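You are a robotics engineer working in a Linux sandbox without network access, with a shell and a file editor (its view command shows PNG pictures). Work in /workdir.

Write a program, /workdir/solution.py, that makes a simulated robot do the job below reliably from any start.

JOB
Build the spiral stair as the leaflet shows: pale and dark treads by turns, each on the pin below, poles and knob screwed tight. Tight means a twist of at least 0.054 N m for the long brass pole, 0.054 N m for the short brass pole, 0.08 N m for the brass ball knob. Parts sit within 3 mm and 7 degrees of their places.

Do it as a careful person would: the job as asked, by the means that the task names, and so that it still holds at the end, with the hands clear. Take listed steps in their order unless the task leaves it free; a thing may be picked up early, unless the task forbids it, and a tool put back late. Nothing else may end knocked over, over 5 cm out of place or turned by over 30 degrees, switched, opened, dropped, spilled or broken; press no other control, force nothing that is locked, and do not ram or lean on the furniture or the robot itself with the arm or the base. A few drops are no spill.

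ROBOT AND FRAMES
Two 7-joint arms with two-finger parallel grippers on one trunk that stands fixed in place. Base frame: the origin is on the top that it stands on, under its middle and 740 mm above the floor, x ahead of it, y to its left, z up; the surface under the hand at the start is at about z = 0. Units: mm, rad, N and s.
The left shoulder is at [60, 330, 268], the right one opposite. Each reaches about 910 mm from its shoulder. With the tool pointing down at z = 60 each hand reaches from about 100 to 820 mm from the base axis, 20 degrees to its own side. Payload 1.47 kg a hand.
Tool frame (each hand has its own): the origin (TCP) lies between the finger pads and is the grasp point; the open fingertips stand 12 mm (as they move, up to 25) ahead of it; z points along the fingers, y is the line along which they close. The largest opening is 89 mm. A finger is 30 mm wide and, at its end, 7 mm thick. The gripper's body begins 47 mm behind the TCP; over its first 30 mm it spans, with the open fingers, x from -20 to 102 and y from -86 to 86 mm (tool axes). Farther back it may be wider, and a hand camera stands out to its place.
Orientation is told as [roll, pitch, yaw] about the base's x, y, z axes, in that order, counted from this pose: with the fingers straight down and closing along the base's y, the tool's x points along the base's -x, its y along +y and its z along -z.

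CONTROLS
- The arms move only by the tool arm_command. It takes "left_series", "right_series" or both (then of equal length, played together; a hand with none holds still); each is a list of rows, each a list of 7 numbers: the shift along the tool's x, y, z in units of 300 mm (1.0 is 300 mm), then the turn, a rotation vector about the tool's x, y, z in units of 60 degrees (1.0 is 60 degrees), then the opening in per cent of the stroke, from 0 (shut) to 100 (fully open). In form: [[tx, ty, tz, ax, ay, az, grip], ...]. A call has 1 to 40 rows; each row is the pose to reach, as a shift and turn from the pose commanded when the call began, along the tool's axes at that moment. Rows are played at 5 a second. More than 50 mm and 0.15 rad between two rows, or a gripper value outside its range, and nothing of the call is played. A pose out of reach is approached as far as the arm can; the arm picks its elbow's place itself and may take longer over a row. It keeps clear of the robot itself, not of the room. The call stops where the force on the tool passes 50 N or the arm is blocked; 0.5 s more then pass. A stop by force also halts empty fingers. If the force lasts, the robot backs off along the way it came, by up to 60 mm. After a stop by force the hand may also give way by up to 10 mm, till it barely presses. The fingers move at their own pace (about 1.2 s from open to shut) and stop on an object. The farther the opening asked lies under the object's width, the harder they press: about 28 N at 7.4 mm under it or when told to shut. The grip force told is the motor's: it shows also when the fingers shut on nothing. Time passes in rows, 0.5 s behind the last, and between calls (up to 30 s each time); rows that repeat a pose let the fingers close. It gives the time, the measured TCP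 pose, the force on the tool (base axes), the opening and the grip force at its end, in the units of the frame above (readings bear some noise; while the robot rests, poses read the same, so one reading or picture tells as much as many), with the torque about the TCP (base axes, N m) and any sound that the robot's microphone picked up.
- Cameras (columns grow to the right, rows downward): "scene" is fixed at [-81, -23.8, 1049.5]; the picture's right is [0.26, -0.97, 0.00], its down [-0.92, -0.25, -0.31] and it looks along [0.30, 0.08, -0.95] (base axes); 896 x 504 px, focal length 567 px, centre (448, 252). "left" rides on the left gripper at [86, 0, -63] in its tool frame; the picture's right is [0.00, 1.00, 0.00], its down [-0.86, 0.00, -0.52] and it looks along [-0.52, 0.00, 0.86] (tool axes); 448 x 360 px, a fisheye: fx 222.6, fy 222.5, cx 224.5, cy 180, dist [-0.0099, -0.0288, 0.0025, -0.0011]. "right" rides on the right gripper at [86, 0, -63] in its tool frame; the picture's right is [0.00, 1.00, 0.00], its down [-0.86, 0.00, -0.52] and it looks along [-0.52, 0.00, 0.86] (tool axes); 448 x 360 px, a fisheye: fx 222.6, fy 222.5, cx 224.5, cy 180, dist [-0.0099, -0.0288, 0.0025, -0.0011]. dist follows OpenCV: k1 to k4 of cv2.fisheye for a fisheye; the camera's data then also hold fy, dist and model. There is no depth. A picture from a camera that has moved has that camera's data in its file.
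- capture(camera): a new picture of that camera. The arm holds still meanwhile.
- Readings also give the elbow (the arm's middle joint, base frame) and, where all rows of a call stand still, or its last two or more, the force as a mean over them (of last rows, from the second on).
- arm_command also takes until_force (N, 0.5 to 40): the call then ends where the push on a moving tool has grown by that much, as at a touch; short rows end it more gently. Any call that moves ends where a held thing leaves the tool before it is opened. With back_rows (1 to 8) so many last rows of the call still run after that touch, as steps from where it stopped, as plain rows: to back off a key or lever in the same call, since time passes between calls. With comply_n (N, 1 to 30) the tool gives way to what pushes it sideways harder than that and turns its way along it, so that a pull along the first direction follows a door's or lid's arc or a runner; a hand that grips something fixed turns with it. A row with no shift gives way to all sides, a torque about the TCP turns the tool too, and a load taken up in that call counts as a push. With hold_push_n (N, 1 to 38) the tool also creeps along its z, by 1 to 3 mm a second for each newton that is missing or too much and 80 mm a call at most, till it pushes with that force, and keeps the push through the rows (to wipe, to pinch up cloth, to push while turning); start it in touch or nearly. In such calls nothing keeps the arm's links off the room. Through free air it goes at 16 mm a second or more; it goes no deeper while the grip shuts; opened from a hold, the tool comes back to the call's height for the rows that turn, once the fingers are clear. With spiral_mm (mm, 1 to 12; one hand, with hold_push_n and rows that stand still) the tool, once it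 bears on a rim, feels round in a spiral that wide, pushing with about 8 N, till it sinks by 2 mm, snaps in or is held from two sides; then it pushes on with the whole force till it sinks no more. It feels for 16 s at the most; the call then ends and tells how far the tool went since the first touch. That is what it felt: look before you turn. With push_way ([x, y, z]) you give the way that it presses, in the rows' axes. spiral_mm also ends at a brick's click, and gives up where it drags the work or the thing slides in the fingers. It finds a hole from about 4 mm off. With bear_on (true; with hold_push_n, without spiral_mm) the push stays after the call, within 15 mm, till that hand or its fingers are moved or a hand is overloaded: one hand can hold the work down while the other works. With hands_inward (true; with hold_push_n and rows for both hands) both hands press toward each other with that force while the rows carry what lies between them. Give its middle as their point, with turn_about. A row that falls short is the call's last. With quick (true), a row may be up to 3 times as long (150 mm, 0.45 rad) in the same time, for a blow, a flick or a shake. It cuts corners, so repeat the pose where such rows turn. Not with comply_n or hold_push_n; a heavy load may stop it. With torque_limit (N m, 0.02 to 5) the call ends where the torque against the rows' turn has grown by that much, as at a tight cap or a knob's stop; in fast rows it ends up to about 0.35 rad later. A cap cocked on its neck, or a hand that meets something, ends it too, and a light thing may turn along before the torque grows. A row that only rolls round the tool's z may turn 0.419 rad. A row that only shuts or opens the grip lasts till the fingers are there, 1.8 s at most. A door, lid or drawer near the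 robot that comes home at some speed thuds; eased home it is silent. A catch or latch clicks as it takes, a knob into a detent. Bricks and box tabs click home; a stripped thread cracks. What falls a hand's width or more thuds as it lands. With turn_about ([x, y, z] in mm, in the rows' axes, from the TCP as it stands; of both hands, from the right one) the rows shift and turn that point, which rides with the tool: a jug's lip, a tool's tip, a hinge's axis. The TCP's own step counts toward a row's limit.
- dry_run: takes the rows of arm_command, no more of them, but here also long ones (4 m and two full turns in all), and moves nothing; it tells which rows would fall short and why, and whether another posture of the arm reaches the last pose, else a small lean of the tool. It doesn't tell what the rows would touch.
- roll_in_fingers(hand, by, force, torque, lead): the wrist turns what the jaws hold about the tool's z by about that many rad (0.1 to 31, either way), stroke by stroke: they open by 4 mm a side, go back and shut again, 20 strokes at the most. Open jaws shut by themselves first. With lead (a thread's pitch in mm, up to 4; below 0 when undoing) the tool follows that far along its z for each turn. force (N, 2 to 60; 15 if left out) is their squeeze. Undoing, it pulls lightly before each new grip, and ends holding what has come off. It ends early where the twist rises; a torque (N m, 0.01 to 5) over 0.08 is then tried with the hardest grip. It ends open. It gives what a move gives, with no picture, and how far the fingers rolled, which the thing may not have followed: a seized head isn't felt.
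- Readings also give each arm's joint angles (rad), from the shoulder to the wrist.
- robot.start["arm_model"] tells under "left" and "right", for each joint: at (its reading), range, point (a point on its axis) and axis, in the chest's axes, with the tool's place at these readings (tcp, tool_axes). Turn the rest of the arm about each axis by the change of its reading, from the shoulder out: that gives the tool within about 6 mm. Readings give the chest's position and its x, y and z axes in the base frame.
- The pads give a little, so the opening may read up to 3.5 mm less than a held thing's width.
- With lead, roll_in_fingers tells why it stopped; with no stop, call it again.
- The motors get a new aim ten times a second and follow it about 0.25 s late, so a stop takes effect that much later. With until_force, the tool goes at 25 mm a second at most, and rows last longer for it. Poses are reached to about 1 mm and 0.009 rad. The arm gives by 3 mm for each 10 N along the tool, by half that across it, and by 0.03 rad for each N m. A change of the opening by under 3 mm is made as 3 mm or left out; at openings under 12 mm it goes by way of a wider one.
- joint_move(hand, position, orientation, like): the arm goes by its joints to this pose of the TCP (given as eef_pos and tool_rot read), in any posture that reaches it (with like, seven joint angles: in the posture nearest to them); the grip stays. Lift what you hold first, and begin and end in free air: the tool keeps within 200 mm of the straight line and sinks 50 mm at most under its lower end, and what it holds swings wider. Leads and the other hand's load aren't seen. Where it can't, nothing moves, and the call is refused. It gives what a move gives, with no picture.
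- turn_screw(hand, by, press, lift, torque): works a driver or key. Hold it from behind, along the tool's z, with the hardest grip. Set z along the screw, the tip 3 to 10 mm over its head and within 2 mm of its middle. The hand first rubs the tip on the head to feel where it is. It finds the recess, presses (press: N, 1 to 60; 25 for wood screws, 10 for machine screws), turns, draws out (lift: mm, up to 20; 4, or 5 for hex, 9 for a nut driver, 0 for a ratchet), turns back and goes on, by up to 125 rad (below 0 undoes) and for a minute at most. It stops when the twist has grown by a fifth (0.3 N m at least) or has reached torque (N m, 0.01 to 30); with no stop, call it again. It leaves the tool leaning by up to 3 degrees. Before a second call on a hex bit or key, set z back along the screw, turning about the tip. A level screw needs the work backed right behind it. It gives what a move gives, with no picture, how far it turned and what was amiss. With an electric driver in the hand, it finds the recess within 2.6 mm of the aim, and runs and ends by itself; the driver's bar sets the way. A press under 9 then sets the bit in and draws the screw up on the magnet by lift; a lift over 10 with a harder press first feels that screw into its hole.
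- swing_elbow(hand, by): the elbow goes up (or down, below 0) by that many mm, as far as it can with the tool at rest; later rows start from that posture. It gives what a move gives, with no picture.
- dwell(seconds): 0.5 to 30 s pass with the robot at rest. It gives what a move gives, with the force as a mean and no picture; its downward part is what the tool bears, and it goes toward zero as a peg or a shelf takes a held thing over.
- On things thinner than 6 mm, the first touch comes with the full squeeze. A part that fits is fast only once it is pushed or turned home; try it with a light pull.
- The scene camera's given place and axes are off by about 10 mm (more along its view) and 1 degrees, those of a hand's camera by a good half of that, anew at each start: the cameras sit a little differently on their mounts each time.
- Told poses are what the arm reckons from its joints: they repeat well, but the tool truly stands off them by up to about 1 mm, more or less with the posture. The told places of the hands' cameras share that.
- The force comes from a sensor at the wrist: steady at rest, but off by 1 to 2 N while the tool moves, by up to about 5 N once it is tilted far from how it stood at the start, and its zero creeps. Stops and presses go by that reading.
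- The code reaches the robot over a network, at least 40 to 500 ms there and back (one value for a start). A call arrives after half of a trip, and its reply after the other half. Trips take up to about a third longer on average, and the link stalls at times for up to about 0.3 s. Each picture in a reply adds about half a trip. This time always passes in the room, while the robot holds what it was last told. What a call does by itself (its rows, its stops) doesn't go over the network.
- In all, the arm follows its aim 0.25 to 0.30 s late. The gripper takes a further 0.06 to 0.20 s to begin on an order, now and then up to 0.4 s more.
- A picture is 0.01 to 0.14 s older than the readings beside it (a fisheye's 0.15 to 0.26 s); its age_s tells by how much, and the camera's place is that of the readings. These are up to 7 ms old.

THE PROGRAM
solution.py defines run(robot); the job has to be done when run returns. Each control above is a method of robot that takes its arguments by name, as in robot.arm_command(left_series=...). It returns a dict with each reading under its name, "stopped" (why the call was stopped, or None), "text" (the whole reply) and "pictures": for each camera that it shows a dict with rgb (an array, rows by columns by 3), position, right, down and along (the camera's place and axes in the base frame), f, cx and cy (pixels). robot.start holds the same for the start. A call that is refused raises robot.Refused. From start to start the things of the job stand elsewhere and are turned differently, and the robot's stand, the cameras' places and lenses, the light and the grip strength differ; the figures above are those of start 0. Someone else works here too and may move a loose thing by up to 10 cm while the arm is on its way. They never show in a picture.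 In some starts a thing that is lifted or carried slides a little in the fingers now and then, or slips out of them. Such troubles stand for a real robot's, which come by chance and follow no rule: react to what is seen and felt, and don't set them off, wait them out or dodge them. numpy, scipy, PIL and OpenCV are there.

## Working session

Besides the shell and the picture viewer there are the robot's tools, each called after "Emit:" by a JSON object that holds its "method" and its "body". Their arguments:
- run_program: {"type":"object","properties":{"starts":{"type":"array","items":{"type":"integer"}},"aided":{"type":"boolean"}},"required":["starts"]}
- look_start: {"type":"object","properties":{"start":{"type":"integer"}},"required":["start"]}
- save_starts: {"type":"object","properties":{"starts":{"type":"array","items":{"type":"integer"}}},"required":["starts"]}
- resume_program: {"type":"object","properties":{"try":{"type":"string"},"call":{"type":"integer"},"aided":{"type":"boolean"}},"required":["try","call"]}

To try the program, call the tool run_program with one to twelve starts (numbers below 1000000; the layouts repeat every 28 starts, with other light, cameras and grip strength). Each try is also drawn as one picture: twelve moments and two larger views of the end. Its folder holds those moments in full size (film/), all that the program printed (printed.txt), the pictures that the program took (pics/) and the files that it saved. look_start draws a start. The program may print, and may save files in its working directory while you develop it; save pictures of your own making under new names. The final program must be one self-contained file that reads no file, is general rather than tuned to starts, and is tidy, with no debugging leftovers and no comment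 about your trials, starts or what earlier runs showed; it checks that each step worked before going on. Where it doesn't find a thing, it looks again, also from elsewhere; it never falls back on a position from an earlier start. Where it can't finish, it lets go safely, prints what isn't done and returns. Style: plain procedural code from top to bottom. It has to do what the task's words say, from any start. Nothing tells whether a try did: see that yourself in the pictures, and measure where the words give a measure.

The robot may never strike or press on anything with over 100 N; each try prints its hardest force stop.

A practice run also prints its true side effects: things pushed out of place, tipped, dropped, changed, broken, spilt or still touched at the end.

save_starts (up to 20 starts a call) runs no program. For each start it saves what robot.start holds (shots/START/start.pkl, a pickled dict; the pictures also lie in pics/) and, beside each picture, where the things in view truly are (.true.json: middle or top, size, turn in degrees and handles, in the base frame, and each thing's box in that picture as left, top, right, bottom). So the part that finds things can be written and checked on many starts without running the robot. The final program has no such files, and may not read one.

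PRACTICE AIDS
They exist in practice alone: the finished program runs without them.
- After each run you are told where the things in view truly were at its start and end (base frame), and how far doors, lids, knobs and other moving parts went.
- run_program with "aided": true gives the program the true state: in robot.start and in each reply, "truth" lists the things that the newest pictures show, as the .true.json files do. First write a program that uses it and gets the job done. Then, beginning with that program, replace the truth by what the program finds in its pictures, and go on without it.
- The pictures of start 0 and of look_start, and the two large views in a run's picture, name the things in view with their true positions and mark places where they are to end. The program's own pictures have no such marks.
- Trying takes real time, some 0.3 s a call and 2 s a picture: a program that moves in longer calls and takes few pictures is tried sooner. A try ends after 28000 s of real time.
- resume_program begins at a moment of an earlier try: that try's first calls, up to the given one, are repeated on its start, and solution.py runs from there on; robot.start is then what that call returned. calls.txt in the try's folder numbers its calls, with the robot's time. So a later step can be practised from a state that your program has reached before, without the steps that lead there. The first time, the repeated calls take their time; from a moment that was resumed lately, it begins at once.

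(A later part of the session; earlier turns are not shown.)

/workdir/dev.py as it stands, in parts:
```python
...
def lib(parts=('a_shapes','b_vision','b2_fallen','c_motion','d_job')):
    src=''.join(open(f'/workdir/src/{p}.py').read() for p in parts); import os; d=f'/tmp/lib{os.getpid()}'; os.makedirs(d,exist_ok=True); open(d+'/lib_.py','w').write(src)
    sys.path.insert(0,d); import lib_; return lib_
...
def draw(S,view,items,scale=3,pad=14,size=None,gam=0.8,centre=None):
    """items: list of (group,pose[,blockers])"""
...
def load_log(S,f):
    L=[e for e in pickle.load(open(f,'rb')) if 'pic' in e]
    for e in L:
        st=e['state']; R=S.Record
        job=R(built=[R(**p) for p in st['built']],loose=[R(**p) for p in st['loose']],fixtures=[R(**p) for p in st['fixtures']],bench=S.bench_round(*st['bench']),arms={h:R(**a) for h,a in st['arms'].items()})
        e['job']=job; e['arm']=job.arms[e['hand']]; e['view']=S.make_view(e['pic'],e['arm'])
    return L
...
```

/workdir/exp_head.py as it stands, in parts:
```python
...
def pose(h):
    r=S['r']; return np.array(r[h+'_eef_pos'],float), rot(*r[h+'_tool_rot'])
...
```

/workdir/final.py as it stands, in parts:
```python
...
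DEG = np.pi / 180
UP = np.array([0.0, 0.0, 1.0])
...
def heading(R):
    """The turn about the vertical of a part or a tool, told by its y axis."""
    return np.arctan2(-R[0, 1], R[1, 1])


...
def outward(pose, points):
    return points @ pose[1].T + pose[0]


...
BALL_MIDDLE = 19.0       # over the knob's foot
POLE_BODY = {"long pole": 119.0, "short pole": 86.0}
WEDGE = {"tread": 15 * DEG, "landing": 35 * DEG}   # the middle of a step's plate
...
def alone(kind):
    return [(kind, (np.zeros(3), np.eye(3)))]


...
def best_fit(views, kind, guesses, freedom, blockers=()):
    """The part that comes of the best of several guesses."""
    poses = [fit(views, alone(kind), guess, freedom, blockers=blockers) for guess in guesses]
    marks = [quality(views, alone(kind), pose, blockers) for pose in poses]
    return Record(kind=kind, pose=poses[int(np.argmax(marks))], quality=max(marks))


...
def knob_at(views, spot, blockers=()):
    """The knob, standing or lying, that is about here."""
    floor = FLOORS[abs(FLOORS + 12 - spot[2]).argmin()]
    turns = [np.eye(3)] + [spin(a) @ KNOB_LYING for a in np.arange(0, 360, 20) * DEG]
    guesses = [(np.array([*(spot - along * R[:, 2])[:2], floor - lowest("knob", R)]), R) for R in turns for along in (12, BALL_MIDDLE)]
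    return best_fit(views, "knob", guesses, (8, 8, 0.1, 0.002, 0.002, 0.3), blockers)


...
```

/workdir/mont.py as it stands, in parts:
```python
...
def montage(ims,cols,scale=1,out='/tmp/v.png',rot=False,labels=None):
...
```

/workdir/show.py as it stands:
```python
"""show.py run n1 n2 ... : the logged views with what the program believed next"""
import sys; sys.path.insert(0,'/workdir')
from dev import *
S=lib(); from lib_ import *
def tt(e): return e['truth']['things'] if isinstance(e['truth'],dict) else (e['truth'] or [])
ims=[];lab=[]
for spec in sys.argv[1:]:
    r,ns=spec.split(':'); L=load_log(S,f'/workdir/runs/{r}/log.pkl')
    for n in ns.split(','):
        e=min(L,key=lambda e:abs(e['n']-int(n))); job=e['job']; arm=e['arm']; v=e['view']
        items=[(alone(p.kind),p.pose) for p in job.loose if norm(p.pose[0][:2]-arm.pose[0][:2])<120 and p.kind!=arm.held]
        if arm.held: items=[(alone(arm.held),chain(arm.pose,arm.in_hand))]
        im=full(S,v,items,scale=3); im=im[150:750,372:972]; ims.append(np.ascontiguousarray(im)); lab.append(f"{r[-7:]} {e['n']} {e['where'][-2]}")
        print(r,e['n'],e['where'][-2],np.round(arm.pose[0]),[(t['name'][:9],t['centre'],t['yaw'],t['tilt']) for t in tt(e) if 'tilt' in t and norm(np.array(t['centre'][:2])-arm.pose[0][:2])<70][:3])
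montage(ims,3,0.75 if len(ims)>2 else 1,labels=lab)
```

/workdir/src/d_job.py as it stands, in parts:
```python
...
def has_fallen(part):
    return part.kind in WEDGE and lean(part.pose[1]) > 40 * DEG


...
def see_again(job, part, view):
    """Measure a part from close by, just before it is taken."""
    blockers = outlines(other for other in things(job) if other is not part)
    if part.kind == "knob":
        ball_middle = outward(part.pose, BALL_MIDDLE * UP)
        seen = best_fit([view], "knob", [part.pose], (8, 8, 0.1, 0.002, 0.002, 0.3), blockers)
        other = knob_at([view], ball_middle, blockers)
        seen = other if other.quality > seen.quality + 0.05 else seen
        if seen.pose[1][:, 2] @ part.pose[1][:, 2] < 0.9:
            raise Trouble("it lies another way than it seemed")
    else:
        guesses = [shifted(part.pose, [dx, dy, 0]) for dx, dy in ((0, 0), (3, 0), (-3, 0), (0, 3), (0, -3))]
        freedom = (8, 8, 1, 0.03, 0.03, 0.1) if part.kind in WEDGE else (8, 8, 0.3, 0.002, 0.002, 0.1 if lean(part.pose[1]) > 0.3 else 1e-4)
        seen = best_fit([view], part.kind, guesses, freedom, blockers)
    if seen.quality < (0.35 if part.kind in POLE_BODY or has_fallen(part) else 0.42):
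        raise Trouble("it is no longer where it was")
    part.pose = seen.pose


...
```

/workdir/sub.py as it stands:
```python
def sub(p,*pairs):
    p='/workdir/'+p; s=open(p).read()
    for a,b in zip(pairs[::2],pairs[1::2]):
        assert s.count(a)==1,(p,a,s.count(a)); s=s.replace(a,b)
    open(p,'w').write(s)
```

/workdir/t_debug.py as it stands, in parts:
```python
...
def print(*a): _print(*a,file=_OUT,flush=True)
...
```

```bash
cd /workdir; cat src/a_shapes.py src/b2_fallen.py
```

```text
"""Build the model spiral stair: long pole, seven treads, short pole, four treads, landing, knob.

Everything is found with the hand cameras, by laying the parts' outlines over the pictures.
Lengths are in mm, angles in rad. A pose is a pair (position, rotation matrix).
"""
from itertools import product
from types import SimpleNamespace as Record

import cv2
import numpy as np
from scipy.spatial.distance import cdist
from scipy.spatial.transform import Rotation

DEG = np.pi / 180
UP = np.array([0.0, 0.0, 1.0])
HANDS = ("right", "left")


class Trouble(Exception):
    """A step that did not work."""


# ---------------------------------------------------------------- poses

def turn(vector):
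    """The rotation matrix of a rotation vector."""
    return cv2.Rodrigues(np.asarray(vector, float))[0]


def turn_between(R0, R1):
    """The rotation vector, in base axes, that leads from R0 to R1."""
    return Rotation.from_matrix(R1 @ R0.T).as_rotvec()


def spin(angle):
    return turn(angle * UP)


def wrap(angle):
    return (angle + np.pi) % (2 * np.pi) - np.pi


def heading(R):
    """The turn about the vertical of a part or a tool, told by its y axis."""
    return np.arctan2(-R[0, 1], R[1, 1])


def lean(R):
    """How far a part is from upright."""
    return np.arccos(np.clip(R[2, 2], -1, 1))


def upright(way):
    """The least turn that points a direction straight up."""
    return Rotation.align_vectors([UP], [way])[0].as_matrix()


def tool_axes(roll, pitch, yaw):
    return Rotation.from_euler("xyz", [roll, pitch, yaw]).as_matrix() @ np.diag([-1.0, 1.0, -1.0])


def chain(a, b):
    return a[0] + a[1] @ b[0], a[1] @ b[1]


def invert(pose):
    return -pose[0] @ pose[1], pose[1].T


def shifted(pose, shift):
    return pose[0] + shift, pose[1]


def outward(pose, points):
    return points @ pose[1].T + pose[0]


def inward(pose, points):
    return (points - pose[0]) @ pose[1]


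def polar(radius, degrees):
    return radius * np.cos(degrees * DEG), radius * np.sin(degrees * DEG)


def norm(vectors):
    return np.linalg.norm(vectors, axis=-1)


# ---------------------------------------------------------------- the kit

MAT_TOP = 10.0
SLAB_TOP = 16.7          # over the plinth's foot
BOSS_TOP = 29.0
RISE = 17.0              # of one tread
FIRST_PIN = 120 * DEG    # in the plinth's axes
STUD = 9.0
BALL_MIDDLE = 19.0       # over the knob's foot
POLE_BODY = {"long pole": 119.0, "short pole": 86.0}
WEDGE = {"tread": 15 * DEG, "landing": 35 * DEG}   # the middle of a step's plate
DROOP = turn([*polar(2.3 * DEG, 130), 0])          # of a step that hangs on the pole


def prism(corners, z0, z1):
    return Record(form="prism", corners=np.array(corners, float), z0=z0, z1=z1)


def block(x0, x1, y0, y1, z0, z1):
    return prism([[x0, y0], [x1, y0], [x1, y1], [x0, y1]], z0, z1)


def rod(xy, r, z0, z1, rims=()):
    return Record(form="rod", xy=np.array(xy, float), r=r, z0=z0, z1=z1, rims=rims)


def rim(xy, r, z):
    return Record(form="rim", xy=np.array(xy, float), r=r, rims=(z,))


def ball(xy, r, z):
    return Record(form="ball", middle=np.array([*xy, z], float), r=r)


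def step_shape(end, balusters, height):
    """A hub with a wedge of a plate. The origin is under the hub, the pin's hole lies on x."""
    arc = [polar(68, a) for a in np.linspace(-9.2, end, round(end / 8) + 2)]
    solids = [prism([polar(12, -89)] + arc + [polar(12, end + 80)], 0, 6),
              rod((0, 0), 12, 0, RISE, (0, RISE)), rim((0, 0), 6.4, RISE), rim((57.2, 0), 2.8, 6)]
    for angle in balusters:
        solids += [rod(polar(63.2, angle), 1.27, 6, height), ball(polar(63.2, angle), 2.3, height)]
    return solids


def pole_shape(body):
    return [rod((0, 0), 6, 0, body - 1.2, (0, body - 1.2)), rod((0, 0), 3, body - 1.2, body + STUD - 0.6, (body + STUD - 0.6,))]


BOSS = [rod((0, 0), 12, SLAB_TOP, BOSS_TOP, (SLAB_TOP, BOSS_TOP)), rod((0, 0), 3, BOSS_TOP, 37.4, (37.4,))]
SHAPES = {
    "boss": BOSS,
    "plinth": [block(-80, 80, -80, 80, 0, SLAB_TOP), *BOSS, rod(polar(57.2, 120), 4.5, SLAB_TOP, BOSS_TOP, (SLAB_TOP, BOSS_TOP)),
               rod(polar(57.2, 120), 2, BOSS_TOP, 34.5)],
    "tread": step_shape(38.8, [10.5], 62.6) + [rod(polar(57.2, 30), 4.5, 6, RISE, (RISE,)), rod(polar(57.2, 30), 2, RISE, 22.5)],
    "landing": step_shape(78.8, [10.5, 31.5, 52.5, 73.5], 69),
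    "long pole": pole_shape(POLE_BODY["long pole"]),
    "short pole": pole_shape(POLE_BODY["short pole"]),
    "knob": [rod((0, 0), 9, 0, 11, (0,)), ball((0, 0), 12, BALL_MIDDLE)],
    "holder": [block(-40, 40, -11, 11, 0, 18)],
}


def spheres_of(solids):
    """Spheres (x, y, z, r) that stand in for a shape where clearances are reckoned."""
    found = []
    for s in solids:
        if s.form == "ball":
            found.append([*s.middle, s.r])
        elif s.form == "rod":
            r = max(s.r, 3)
            found += [[*s.xy, z, r + 1] for z in np.linspace(s.z0 + r / 2, s.z1 - r / 2, int((s.z1 - s.z0) / (1.5 * r)) + 2)]
        elif s.form == "prism":
            r, middle = (s.z1 - s.z0) / 2 + 1, s.corners.mean(0)
            inset = s.corners - (s.corners - middle) / norm(s.corners - middle)[:, None] * r
            for share in np.linspace(1, 0, int(norm(inset - middle).min() / (3 * r)) + 2, endpoint=False):
                ring = middle + share * (inset - middle)
                for a, b in zip(ring, np.roll(ring, -1, 0)):
                    found += [[*xy, (s.z0 + s.z1) / 2, r] for xy in np.linspace(a, b, int(norm(b - a) / (2 * r)) + 1, endpoint=False)]
    return np.array(found)


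SPHERES = {kind: spheres_of(solids) for kind, solids in SHAPES.items()}
SPHERES["landing"] = np.vstack([SPHERES["landing"], [[*polar(63.2, a), 65, 5] for a in range(10, 78, 6)]])


def spheres_at(kind, pose):
    return np.c_[outward(pose, SPHERES[kind][:, :3]), SPHERES[kind][:, 3]]


def hand_boxes(width):
    """The gripper with its camera as boxes (x0, x1, y0, y1, z0, z1) in the tool's axes."""
    half, tip = width / 2, 25 - 13 * (max(width - 30, 0) / 59) ** 2
    finger = [[-12.5, 12.5, half, half + 8, tip - 12, tip], [-16, 16, half, half + 13, -45, tip - 6],
              [-8, 8, half, half + 32, -45, tip - 43], [-8, 8, half, min(half + 51, 86), -62, -31]]
    other = [[x0, x1, -y1, -y0, z0, z1] for x0, x1, y0, y1, z0, z1 in finger]
    body = [[-27, 30, -53, 53, -85, -44], [-38, 38, -53, 53, -160, -85], [-53, 0, -18, 18, -120, -77],
            [38, 80, -12, 12, -120, -86], [70, 104, -22, 22, -90, -56]]
    return np.array(finger + other + body, float)


# ---------------------------------------------------------------- finding a part that has fallen

VOXEL = 3.0
VOLUME = (46, 100, 100)   # cells along z, y and x


def directions(count):
    """Unit vectors spread evenly from straight up to straight down."""
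    z, angle = np.linspace(1, -1, count), np.arange(count) * np.pi * (3 - np.sqrt(5))
    return np.c_[np.sqrt(1 - z * z) * np.cos(angle), np.sqrt(1 - z * z) * np.sin(angle), z]


WAYS = directions(70)[:35]


def evidence(views, corner, known):
    """For each cell of a volume and each of WAYS: how well the pictures show an edge there that runs that way
    and belongs to no known part."""
    cells = corner + VOXEL * np.indices(VOLUME).reshape(3, -1).T[:, ::-1]
    total, count = np.zeros((len(WAYS), len(cells)), np.float32), np.full(len(cells), 0.7, np.float32)
    for view in views:
        field = edge_field(view.even, 4.0) * view.open[..., None]
        for kind, pose in known:
            for u, v in np.round(seen_edges(view, alone(kind), pose)[1]).astype(int):
                field[v - 2:v + 3, u - 2:u + 3] = 0
        waves = [(np.cos(a), np.sin(a)) for a in np.arange(12) * 30 * DEG]
        maps = np.array([cv2.GaussianBlur(cv2.dilate(np.clip(-field @ wave, 0, 1) ** 2, np.ones((4, 4))), (0, 0), 1.2) for wave in waves])
        uv = project(view, cells)
        seen = np.flatnonzero(in_sight(view, uv.reshape(-1, VOLUME[2], 2)))
        u, v = np.ceil(uv[seen]).astype(int).T
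        rates = np.array([project(view, cells[seen] + e) - uv[seen] for e in np.eye(3)], np.float32).T
        for layer, way in zip(total, WAYS.astype(np.float32)):
            along = rates @ way
            layer[seen] += maps[np.round(np.arctan2(along[1], along[0]) / (15 * DEG)).astype(int) % 12, v, u]
        count[seen] += 1
    return (255 * total / count).astype(np.uint16)


def squared_up(pose):
    """The same pose of a round part, with its x axis pointing as far down as it can."""
    axis = pose[1][:, 2]
    return pose[0], spin(np.arctan2(axis[1], axis[0])) @ turn([0, lean(pose[1]), 0])


def find_fallen(views, kind, spot, known):
    """A part within 100 mm of a spot, however it lies, or None."""
    corner = np.array([*(spot - VOXEL * np.array(VOLUME[1:]) / 2), 0])
    volume = evidence(best_views(views, np.array([*spot, 30]), 5), corner, known)
    strides, span, found = np.array([1, VOLUME[2], VOLUME[1] * VOLUME[2]]), 15 * VOLUME[1] * VOLUME[2], []
    for up in directions(280) if kind in WEDGE else [turn([0, -a * DEG, 0])[:, 2] for a in range(0 if kind == "knob" else 54, 121, 6)]:
        eye = 1e4 * (up + 0.2 * upright(up)[0])
        points, ways = outline(SHAPES[kind], eye, 2.0)
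        low = (points @ up).min()
        keep = np.flatnonzero(~hidden(SHAPES[kind], points, eye, -0.12) & (points @ up < low + 85))
        keep = keep[np.linspace(0, len(keep) - 1, 60).astype(int)]
        for R in [spin(a) @ upright(up) for a in np.arange(0, 360, 12 if kind in WEDGE else 5) * DEG]:
            turned = points[keep] @ R.T
            least = np.array([*turned[:, :2].min(0), low])
            steps = np.round((turned - least) / VOXEL).astype(int)
            scores = np.zeros(span, np.uint16)
            for layer, offset in zip(abs(ways[keep] @ R.T @ WAYS.T).argmax(1), steps @ strides):
                scores += volume[layer, offset:offset + span]
            scores = scores.reshape(-1, *VOLUME[1:])[:, :VOLUME[1] - steps[:, 1].max(), :VOLUME[2] - steps[:, 0].max()]
            best = np.unravel_index(scores.argmax(), scores.shape)
            found.append((int(scores[best]), corner + VOXEL * np.array(best[::-1]) - least, R))
    guesses = []
    for _, p, R in sorted(found, key=lambda entry: -entry[0])[:400]:
        if len(guesses) < 16 and not any(at_pose((p, R), guess, 8, 0.3) for guess in guesses):
            guesses.append((p, R))
    parts = [best_fit(best_views(views, guess[0], 4), kind, [guess], (20, 20, 20, 0.3, 0.3, 0.3), known) for guess in guesses]
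    part = max((part for part in parts if part.quality > GOOD and (kind not in POLE_BODY or is_brass(views, part))),
               key=lambda part: part.quality, default=None)
    if part and kind == "knob":
        part = knob_at(best_views(views, part.pose[0], 4), outward(part.pose, BALL_MIDDLE * UP), known)
    if part and kind in POLE_BODY:
        ends = [part.pose, chain(part.pose, ((POLE_BODY[kind] + STUD) * UP, turn([np.pi, 0, 0])))]
        guesses = [chain(pose, (slide * UP, np.eye(3))) for pose in ends for slide in range(-9, 10, 3)]
        part = best_fit(best_views(views, part.pose[0], 4), kind, guesses, (3, 3, 3, 0.05, 0.05, 0.05), known)
        part.pose = squared_up(part.pose)
    return part
```

```bash
cd /workdir; cat src/c_motion.py; cat build.sh
```

```text
# ---------------------------------------------------------------- the arms and the room round them

def make_arm(start, name):
    model, chest = start["arm_model"][name], np.array(start["chest position"])
    axes = np.array(model["axis"], float)
    u, _, vt = np.linalg.svd(np.array(model["tool_axes"], float).T)
    return Record(name=name, side=1 if name == "right" else -1, at=np.array(model["at"]), limits=np.array(model["range"]),
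                  points=np.array(model["point"]) + chest, axes=axes / norm(axes)[:, None],
                  tool=(np.array(model["tcp"]) + chest, u @ vt), mount=np.zeros(6), grip=100.0, held=None, parked=False)


def forward(arm, q):
    """The tool's pose and the joints' points and axes at these joint angles."""
    shift, R, points, axes = np.zeros(3), np.eye(3), [], []
    for point, axis, change in zip(arm.points, arm.axes, q - arm.at):
        points.append(R @ point + shift)
        axes.append(R @ axis)
        step = turn(axis * change)
        shift, R = shift + R @ (point - step @ point), R @ step
    return chain((shift, R), arm.tool), np.array(points), np.array(axes)


def solve(arm, pose, q, free=range(7)):
    """The joint angles nearest to q that reach a pose, or None."""
    q, free = np.array(q, float), list(free)
    for _ in range(30):
        (p, R), points, axes = forward(arm, q)
        error = np.r_[(pose[0] - p) / 300, turn_between(R, pose[1])]
        if norm(error) < 2e-3:
            return q
        J = np.c_[np.cross(axes, p - points) / 300, axes].T[:, free]
        change = J.T @ np.linalg.solve(J @ J.T + 1e-4 * np.eye(6), error)
        q[free] += change * min(1, 0.5 / abs(change).max())
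    return None


def posture(arm, pose):
    """The joint angles with the elbow up that reach a pose, or None."""
    wrist = pose[0] - 250 * pose[1][:, 2] - arm.points[0]
    bearing = np.arctan2(wrist[1], wrist[0])
    guess = [bearing * arm.side, 0.2, 0, 1.8, 0, 1.2, arm.side * (bearing - heading(pose[1]) - np.pi)]
    q = solve(arm, pose, guess, (0, 1, 3, 4, 5, 6))
    if q is not None:
        q[6] = wrap(q[6])
    return q


def within_limits(arm, q, margin):
    return q is not None and bool(np.all((q > arm.limits[:, 0] + margin) & (q < arm.limits[:, 1] - margin)))


def link_spheres(arm, q):
    """Spheres over the arm: seven on the column and upper arm, then the elbow, forearm and wrist."""
    (tcp, R), points, axes = forward(arm, q)
    shoulder, elbow, wrist, flange = points[1], points[3], points[5], tcp - 160 * R[:, 2]
    forearm = axes[4] * np.sign(axes[4] @ (wrist - elbow))
    links = [(shoulder * [1, 1, 0], shoulder - 90 * UP, 4, 66), (shoulder, (shoulder + elbow) / 2, 3, 78),
             ((shoulder + 3 * elbow) / 4, elbow, 2, 78), (wrist - 250 * forearm, wrist, 6, 56),
             (flange - 95 * R[:, 2], flange - 10 * R[:, 2], 3, 50)]
    return np.array([[*middle, r] for a, b, n, r in links for middle in np.linspace(a, b, n)])


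def hand_corners(boxes):
    return np.vstack([boxes[:, [i, j, k]] for i in (0, 1) for j in (2, 3) for k in (4, 5)])


def box_gap(boxes, spheres):
    beyond = np.maximum(boxes[:, 0::2] - spheres[:, None, :3], spheres[:, None, :3] - boxes[:, 1::2])
    return (norm(np.maximum(beyond, 0)) + np.minimum(beyond.max(2), 0) - spheres[:, 3:]).min()


def sphere_gap(a, b):
    return (cdist(a[:, :3], b[:, :3]) - a[:, 3:] - b[:, 3]).min()


def bench_round(x, y):
    """What the arms keep out of round a plinth at (x, y): boxes, and the leaning leaflet with its side edges."""
    far = 2000
    boxes = [[-far, far, -far, far, -far, -1],                          # the bench
             [x - 125, x + 220, y - 400, y + 400, -far, MAT_TOP - 1],   # the mat
             [x + 385, far, -far, far, -far, far],                      # the wall behind
             [-far, far, -far, y - 650, -far, far],                     # the wall on the right
             [x + 200, far, -far, far, 590, far],                       # the shelf
             [x - 150, far, y + 450, far, -far, 45],                    # cloths beside the mat
             [x - 150, far, y + 490, far, -far, 100],
             [x - 100, far, -far, y - 425, -far, 60],
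             [-far, 70, -50, 50, -far, 95], [-far, 20, -40, 40, -far, far]]   # the scene camera's post
    edges = [[x + 221 + 0.485 * up, y + side, 0.875 * up, 7] for side in (-236, 220) for up in range(0, 310, 12)]
    return Record(boxes=np.array(boxes, float), edges=np.array(edges), middle=np.array([x, y]))


def partner(job, arm):
    return job.arms[HANDS[arm.name == "right"]]


def things(job):
    return job.built + job.loose + job.fixtures


def obstacles(job, arm, without=()):
    """Spheres over the things that stand about and over the other arm."""
    other = partner(job, arm)
    hand = outward(other.aim, np.array([[0, 0, 0], [0, -35, -50], [0, 35, -50], [60, 0, -80], [-10, 0, -110]], float))
    parts = [spheres_at(part.kind, part.pose) for part in things(job) if not any(part is out for out in (arm.held, *without))]
    return np.vstack(parts + [job.bench.edges, link_spheres(other, other.q) + [0, 0, 0, 40], np.c_[hand, np.full(5, 70)]])


def clearance(job, arm, q, pose, width, cloud, load=None):
    """The smallest gap round the arm, its hand and the hand's load (spheres in the tool's axes)."""
    boxes, links = hand_boxes(width), link_spheres(arm, q)
    corners = outward(pose, hand_corners(boxes))
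    probes = np.vstack([np.c_[corners, np.zeros(len(corners))], links[6:]])
    near = np.vstack([cloud[norm(cloud[:, :3] - pose[0]) < 200 + cloud[:, 3]], links[:7] + [0, 0, 0, 10]])
    gaps = [box_gap(boxes, np.c_[inward(pose, near[:, :3]), near[:, 3]]), sphere_gap(links[6:], cloud),
            sphere_gap(links[13:], links[:6]) + 20]
    if load is not None:
        carried = np.c_[outward(pose, load[:, :3]), load[:, 3]]
        probes = np.vstack([probes, carried])
        gaps.append(sphere_gap(carried, near))
    x, y, z = (probes[:, :3] - [*job.bench.middle, 0]).T
    gaps.append((np.max([(215 - x) * 0.875 + z * 0.485, z - 270, y - 225, -241 - y], 0) - probes[:, 3]).min())   # the leaflet
    probes[:len(corners), 2] += 4 * (inward(pose, corners)[:, 2] > 0)   # the fingertips may come close to the bench
    return min(*gaps, box_gap(job.bench.boxes, probes))


# ---------------------------------------------------------------- moving

def take_readings(job, reply):
    for arm in job.arms.values():
        arm.pose = np.array(reply[arm.name + "_eef_pos"], float), tool_axes(*reply[arm.name + "_tool_rot"])
        arm.q = np.array(reply[arm.name + "_joint angles"], float)
        arm.width = reply[arm.name + "_gripper_width"]
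        arm.force = np.array(reply[arm.name + "_ft_force"], float)
        arm.moment = np.array(reply[arm.name + "_moment"], float)
    return reply


def at_pose(a, b, mm=3.0, angle=0.025):
    return norm(a[0] - b[0]) < mm and norm(turn_between(a[1], b[1])) < angle


def sweep(start, end, step=40.0):
    """Poses along the straight way from start to end, a row apart."""
    shift, swing = end[0] - start[0], turn_between(start[1], end[1])
    rows = int(max(norm(shift) / step, norm(swing) / 0.13)) + 1
    return [(start[0] + share * shift, turn(share * swing) @ start[1]) for share in np.arange(1, rows + 1) / rows]


def after_moving(job, arm, reply):
    take_readings(job, reply)
    arm.parked = False
    if arm.held and "left the tool" in (reply["stopped"] or ""):
        arm.aim = arm.pose
        raise Trouble(f"the {release(job, arm).kind} slipped out of the fingers")
    return reply


def release(job, arm):
    """Note that the hand no longer holds its part, which now rests on whatever was below it."""
    part, arm.held = arm.held, None
    part.pose = chain(arm.pose, arm.in_hand)
    others = np.vstack([spheres_at(other.kind, other.pose) for other in things(job) if other is not part])
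    while part.pose[0][2] + lowest(part.kind, part.pose[1]) > MAT_TOP + 5 and sphere_gap(spheres_at(part.kind, part.pose), others) > 0:
        part.pose = shifted(part.pose, -5 * UP)
    return part


def play(job, arm, poses, **options):
    """Send poses to an arm as rows. Returns why it stopped, or None."""
    while poses:
        batch, poses = poses[:40], poses[40:]
        rows = [[*(inward(arm.aim, p) / 300), *(turn_between(arm.aim[1], R) @ arm.aim[1] / (60 * DEG)), arm.grip] for p, R in batch]
        reply = after_moving(job, arm, job.robot.arm_command(**{arm.name + "_series": np.array(rows).tolist()}, **options))
        if reply["stopped"] or not at_pose(arm.pose, batch[-1], 5.0, 0.04):
            arm.aim = arm.pose
            return reply["stopped"] or "it fell short"
        arm.aim = batch[-1]
    return None


def move(job, arm, pose, step=40.0):
    """A straight move through free air, which ends at rest."""
    stopped = play(job, arm, sweep(arm.aim, pose, step) + [pose] * 2)
    if stopped:
        raise Trouble(f"the {arm.name} arm stopped: {stopped}")


def feel(job, arm, pose, force, step=4.0):
    """A straight move that ends at a touch. Returns whether something stopped it."""
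    return play(job, arm, sweep(arm.aim, pose, step), until_force=force) is not None


def set_grip(job, arm, percent):
    arm.grip = float(percent)
    play(job, arm, [arm.aim] * 3)


def line_gap(job, arm, q, poses, width, cloud, load=None):
    """The smallest gap along poses that are played as rows, and the joint angles at their end."""
    gap = np.inf
    for pose in poses:
        q = solve(arm, pose, q)
        if not within_limits(arm, q, 0.03) or np.hypot(q[1], q[5]) < 0.3:   # shoulder and wrist both straight: singular
            return -np.inf, None
        gap = min(gap, clearance(job, arm, q, pose, width, cloud, load))
    return gap, q


def crowding(job, arm, stops, width, cloud, load, least, margin, worst):
    """How much a way through these joint angles comes within a margin of things; endless if that is worse than
    the worst, or where less than the least gap is left."""
    total = 0.0
    for a, b in zip(stops, stops[1:]):
        done, length = 0.0, abs(b - a).max()
        while done < length:
            q = a + (b - a) * done / length
            gap = clearance(job, arm, q, forward(arm, q)[0], width, cloud, load) if within_limits(arm, q, 0.05) else -np.inf
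            stride = np.clip(gap / 400, 0.015, 0.08)
            done, total = done + stride, total + stride * max(margin - gap, 0) ** 2
            if gap < least or total >= worst:
                return np.inf
    return total


SWERVES = np.random.default_rng(0).uniform(-1, 1, (40, 7)) * [0.9, 0.6, 0.5, 0.4, 0.5, 0.5, 0.5]


def find_route(job, arm, goal, least=5.0, margin=0.0, swerves=([0, -0.35, 0, 0.25, 0, 0, 0],)):
    """The lowest way to a pose that keeps a margin, or else the roomiest: straight up, across by the joints
    (directly or with a swerve), straight down. None if there is none."""
    cloud, width = obstacles(job, arm), max(arm.width, arm.grip * 0.89)
    load = None if arm.held is None else spheres_at(arm.held.kind, arm.in_hand)
    q_goal = posture(arm, goal)
    if not within_limits(arm, q_goal, 0.08):
        return None
    at_start, at_goal = (clearance(job, arm, q, pose, width, cloud, load) - 3 for q, pose in ((arm.q, arm.aim), (q_goal, goal)))
    best, worst = None, np.inf
    for height in [goal[0][2]] + [h for h in range(120, 481, 40) if h > goal[0][2] + 10]:
        top, over = (shifted(pose, max(height - pose[0][2], 0) * UP) for pose in (arm.aim, goal))
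        rising, q_top = line_gap(job, arm, arm.q, sweep(arm.aim, top, 25), width, cloud, load)
        q_over = posture(arm, over)
        if rising < min(at_start, 3) or not within_limits(arm, q_over, 0.08):
            continue
        if line_gap(job, arm, q_over, sweep(over, goal, 25), width, cloud, load)[0] < np.clip(at_goal, 1, 3):
            continue
        for via in [[]] + [[(q_top + q_over) / 2 + swerve] for swerve in swerves]:
            stops = [q_top] + via + [q_over]
            cost = crowding(job, arm, stops, width, cloud, load, min(least, at_start), margin, 0.8 * worst)
            if cost == 0:
                return top, stops, over
            if cost < worst:
                best, worst = (top, stops, over), cost
    return best


def travel(job, arm, goal, detour=True):
    """Bring a hand, with what it holds, to a pose in free air; by way of its resting place if need be."""
    route = find_route(job, arm, goal, 2.0, 15.0) or find_route(job, arm, goal, 2.0, 15.0, SWERVES)
    if route is None and detour:
        travel(job, arm, rest_pose(job, arm), False)
        return travel(job, arm, goal, False)
    if route is None:
        raise Trouble(f"no clear way for the {arm.name} arm")
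    top, stops, over = route
    if not at_pose(arm.aim, top):
        move(job, arm, top)
    hops = [q for a, b in zip(stops, stops[1:]) for q in np.linspace(a, b, int(abs(b - a).max() / 1.3) + 2)[1:]]
    for q, pose in zip(hops, [forward(arm, q)[0] for q in hops[:-1]] + [over]):
        angles = Rotation.from_matrix(pose[1] @ tool_axes(0, 0, 0).T).as_euler("xyz")
        try:
            reply = job.robot.joint_move(hand=arm.name, position=pose[0].tolist(), orientation=angles.tolist(), like=q.tolist())
        except job.robot.Refused as refusal:
            raise Trouble(f"the {arm.name} arm cannot go there: {refusal}")
        after_moving(job, arm, reply)
        arm.aim = pose if at_pose(arm.pose, pose) else arm.pose
        if reply["stopped"]:
            raise Trouble(f"the {arm.name} arm stopped: {reply['stopped']}")
    move(job, arm, goal)


def camera_over(xy, height, pitch, yaw):
    """The tool's pose that puts its camera at a height over a spot."""
    R = tool_axes(0, pitch, yaw)
    return np.array([*xy, height]) - R @ [86, 0, -63], R


def rest_pose(job, arm):
    x, y = job.bench.middle
    return np.array([x + 5, y - arm.side * 400, 250]), tool_axes(0, 0, -arm.side * 130 * DEG)


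def park(job, arm):
    if not arm.parked:
        travel(job, arm, rest_pose(job, arm))
        arm.parked = True


#!/bin/bash
cd /workdir; (for f in a_shapes b_vision b2_fallen c_motion d_job; do cat src/$f.py; echo; echo; done) | python -c "
import sys,re; print(re.sub(r'\n{4,}','\n\n\n',sys.stdin.read()).rstrip())" > final.py
if [ "$1" = final ]; then cp final.py solution.py; else cat final.py t_debug.py $1 > solution.py; fi; python -m pyflakes solution.py 2>/dev/null; python -c "import ast;ast.parse(open('solution.py').read())"
```

```bash
cd /workdir; cat > /tmp/a.py <<'E'
import sys; sys.path.insert(0,'/workdir')
from dev import *
S=lib(); from lib_ import *
L=load_log(S,'/workdir/runs/031_start42/log.pkl')
ns=[e['n'] for e in L if 'pick_up' in e['where'] and e['n']>586]
print(ns)
ims=[]
for e in L:
    if e['n'] in ns:
        job=e['job']; k=[p for p in job.loose if p.kind=='knob'][0]; v=e['view']
        seen=best_fit([v],'knob',[k.pose],(8,8,.1,.002,.002,.3)); other=knob_at([v],outward(k.pose,BALL_MIDDLE*UP))
        t=e['truth']['things'] if isinstance(e['truth'],dict) else e['truth']
        print(e['n'],seen.quality,other.quality,seen.pose[0],heading(seen.pose[1])/DEG,[(x['centre'],x.get('yaw')) for x in t if 'knob' in x['name']])
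        ims.append(np.ascontiguousarray(draw(S,v,[(alone('knob'),seen.pose)],size=400,pad=20)))
montage(ims,3,1)
E
python /tmp/a.py; grep -n -B6 -A6 "fingers' way" runs/031_start42/debug.txt | cut -c1-220
```

```text
[591, 636, 680, 724, 746]
591 0.4037313872388688 0.4080201497677369 [327.06484785 321.22926943  19.01715753] -61.36265118610705 [([335.0, 307.0, 21.0], 168.0)]
636 0.40945982882403176 0.4113717545747385 [327.91673814 321.94349016  19.00615553] -62.67203693435786 [([335.0, 307.0, 21.0], 168.0)]
680 0.41713054221076257 0.4154754721227196 [327.15140065 322.23505215  19.00646894] -61.38208878948895 [([335.0, 307.0, 21.0], 168.0)]
724 0.4324754637229682 0.4400474434562419 [327.59871319 321.674297    19.01442106] -62.03202558657428 [([335.0, 307.0, 21.0], 168.0)]
746 0.6244582183808067 0.6179158084908583 [285.12997952 171.97434238   9.99633069] 44.8051813913048 [([285.0, 172.0, 26.0], -125.0)]
29-  [137] see_load q0.64/0.64 d[-0.3, -0.0, 0.5] r[0.1, 0.3, -0.1] w24.2
30-  [137] turn_to_pin -0.74 q0.80 below y120.2 z86.4
31-  [140] check_seated q0.53 d[0.2, -0.3, -1.4] r[1.7, -0.9, 1.1]
32-tread 2 is on
33-  [140] choose tread 3: [329.6, 70.3, 9.4] y-14.4 l1.1 0.2s left y-165 l28 w24
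34-  [148] feel True off [0.1, 0.0, 3.9] F[-0.3, 0.5, 0.3] w39.8
35:tread 3: something is in the fingers' way
36-  [186] take_stock True 9v 13s stair [324.7, -79.7, 10.0] y0.5 l0.0 tre0.86P tre0.85P tre0.85P tre0.82P tre0.80P tre0.76D tre0.75D tre0.73D lan0.68 tre0.67D sho0.48 kno0.62/l81
37-  [186] choose tread 3: [267.1, 82.4, 9.8] y-8.4 l0.3 0.3s left y-165 l28 w24
38-  [199] pick_up [266.9, 82.9, 10.2] y-8.5 l0.4 q0.80 w24.2
39-  [205] see_load q0.83/0.83 d[0.3, -0.1, 1.5] r[-0.2, 0.1, 0.0] w24.2
40-  [205] line_up stair [324.7, -79.1, 10.0] y0.8 l0.0 axis [325.0, -79.4, 73.0] tool [340.4, -74.6, 104.6] y16.2 l152.0
41-  [209] feel False off [-0.3, 0.1, -0.4] F[-0.3, 0.3, 0.1] w24.2
```

View /tmp/v.png

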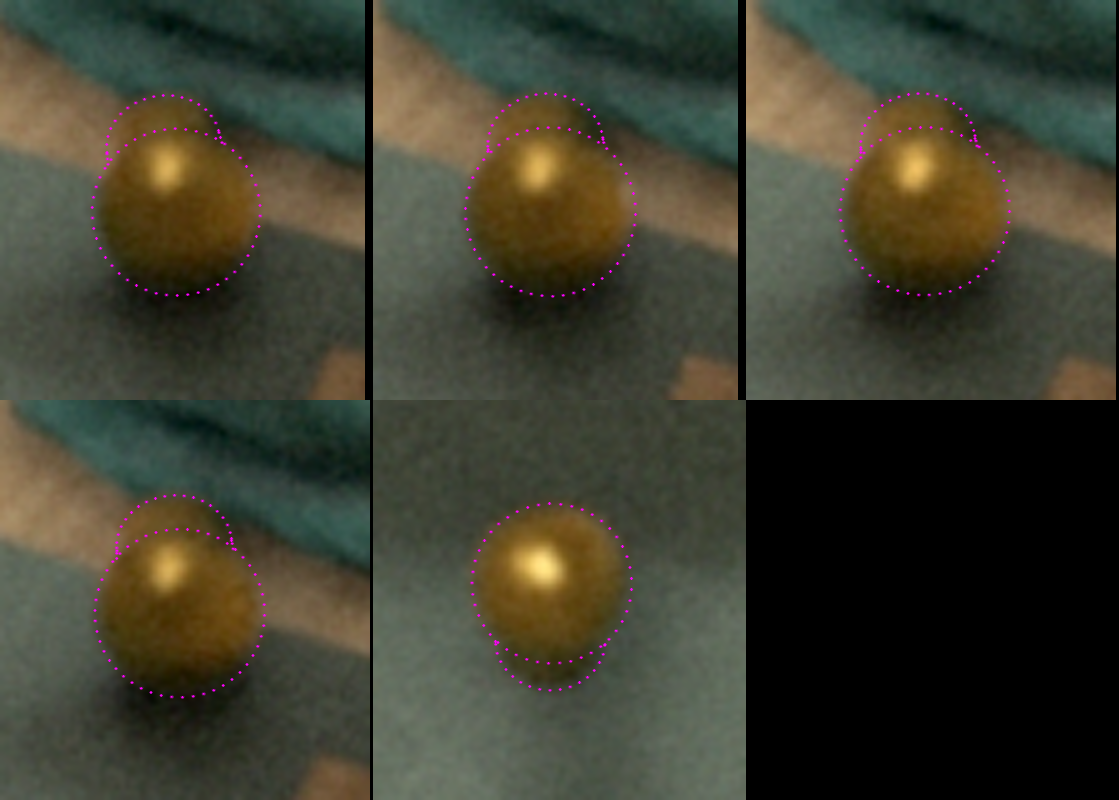

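```bash
cd /workdir; cat > /tmp/a.py <<'E'
import sys; sys.path.insert(0,'/workdir')
from dev import *
S=lib(); from lib_ import *
L=load_log(S,'/workdir/runs/031_start42/log.pkl')
for e in L:
    if 135<e['n']<200:
        t=e['truth']['things'] if isinstance(e['truth'],dict) else e['truth']
        print(e['n'],e['where'][-2],[(x['name'][:12],x['centre'],x.get('yaw')) for x in t if 'centre' in x and 200<x['centre'][0]<420 and 20<x['centre'][1]<180])
E
python /tmp/a.py | cut -c1-330; sed -n 140,152p runs/031_start42/calls.txt | cut -c1-200; python show.py 031_start42:145,155
```

```text
137 turn_to_pin [('pale maple t', [256.0, 178.0, 42.0], -15.0), ('dark walnut ', [367.0, 162.0, 42.0], 0.0), ('pale maple t', [361.0, 78.0, 42.0], -15.0)]
140 mount [('pale maple t', [256.0, 178.0, 42.0], -15.0), ('dark walnut ', [367.0, 162.0, 42.0], 0.0), ('pale maple t', [361.0, 78.0, 42.0], -15.0)]
146 pick_up [('pale maple t', [256.0, 178.0, 42.0], -15.0), ('dark walnut ', [367.0, 162.0, 42.0], 0.0), ('pale maple t', [361.0, 78.0, 42.0], -15.0)]
156 tour [('pale maple t', [256.0, 178.0, 42.0], -15.0), ('dark walnut ', [367.0, 162.0, 42.0], 0.0), ('pale maple t', [297.0, 93.0, 42.0], -9.0)]
159 tour [('pale maple t', [256.0, 178.0, 42.0], -15.0), ('dark walnut ', [367.0, 162.0, 42.0], 0.0), ('pale maple t', [297.0, 93.0, 42.0], -9.0)]
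162 tour [('pale maple t', [256.0, 178.0, 42.0], -15.0), ('dark walnut ', [367.0, 162.0, 42.0], 0.0), ('pale maple t', [297.0, 93.0, 42.0], -9.0)]
166 tour [('pale maple t', [256.0, 178.0, 42.0], -15.0), ('dark walnut ', [367.0, 162.0, 42.0], 0.0), ('pale maple t', [297.0, 93.0, 42.0], -9.0)]
170 tour [('pale maple t', [256.0, 178.0, 42.0], -15.0), ('dark walnut ', [367.0, 162.0, 42.0], 0.0), ('pale maple t', [297.0, 93.0, 42.0], -9.0)]
173 tour [('pale maple t', [256.0, 178.0, 42.0], -15.0), ('dark walnut ', [367.0, 162.0, 42.0], 0.0), ('pale maple t', [297.0, 93.0, 42.0], -9.0)]
180 tour [('pale maple t', [256.0, 178.0, 42.0], -15.0), ('dark walnut ', [367.0, 162.0, 42.0], 0.0), ('pale maple t', [297.0, 93.0, 42.0], -9.0)]
183 tour [('pale maple t', [256.0, 178.0, 42.0], -15.0), ('dark walnut ', [367.0, 162.0, 42.0], 0.0), ('pale maple t', [297.0, 93.0, 42.0], -9.0)]
186 tour [('pale maple t', [256.0, 178.0, 42.0], -15.0), ('dark walnut ', [367.0, 162.0, 42.0], 0.0), ('pale maple t', [297.0, 93.0, 42.0], -9.0)]
194 pick_up [('pale maple t', [256.0, 178.0, 42.0], -15.0), ('dark walnut ', [367.0, 162.0, 42.0], 0.0), ('pale maple t', [297.0, 93.0, 42.0], -9.0)]
140 394.7 s capture
141 397.8 s joint_move
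142 400.2 s joint_move
143 402.7 s joint_move
144 405.1 s joint_move
145 406.8 s arm_command
146 407.4 s capture
147 409.5 s arm_command
148 414.0 s arm_command
149 416.3 s arm_command
150 418.8 s arm_command
151 421.0 s arm_command
152 423.4 s joint_move
031_start42 146 pick_up [314.  71. 114.] [('pale mapl', [361.0, 78.0, 42.0], -15.0, 0)]
031_start42 156 tour [344. 140. 169.] [('dark waln', [367.0, 162.0, 42.0], 0.0, 0), ('pale mapl', [297.0, 93.0, 42.0], -9.0, 0)]
```

View /tmp/v.png

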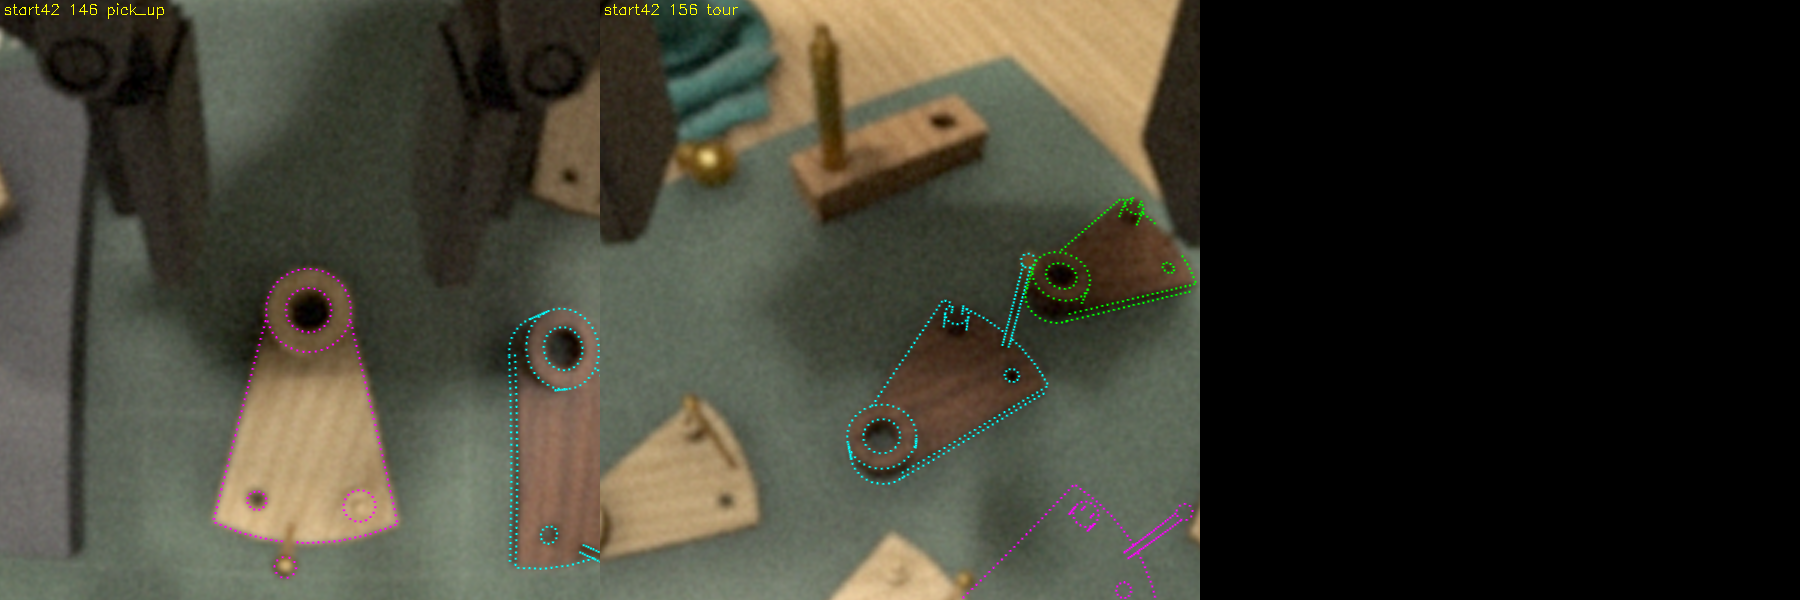

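```bash
cd /workdir; python - <<'E'
from sub import sub
sub('src/d_job.py','''    if seen.quality < (0.35 if part.kind in POLE_BODY or has_fallen(part) else 0.42):''','''    if seen.quality < (0.42 if part.kind in WEDGE and not has_fallen(part) else 0.33):''')
E
./build.sh; cat sm.sh
```

```text
#!/bin/bash
# summary of a run: troubles, pin misses, probes
for d in /workdir/runs/$1_start*; do echo "== $(basename $d) $(tail -1 $d/debug.txt)"; grep -v -E "^ |is on$|^calls" $d/debug.txt | cut -c1-110 | uniq -c | sed 's/^ */   /'; done
```

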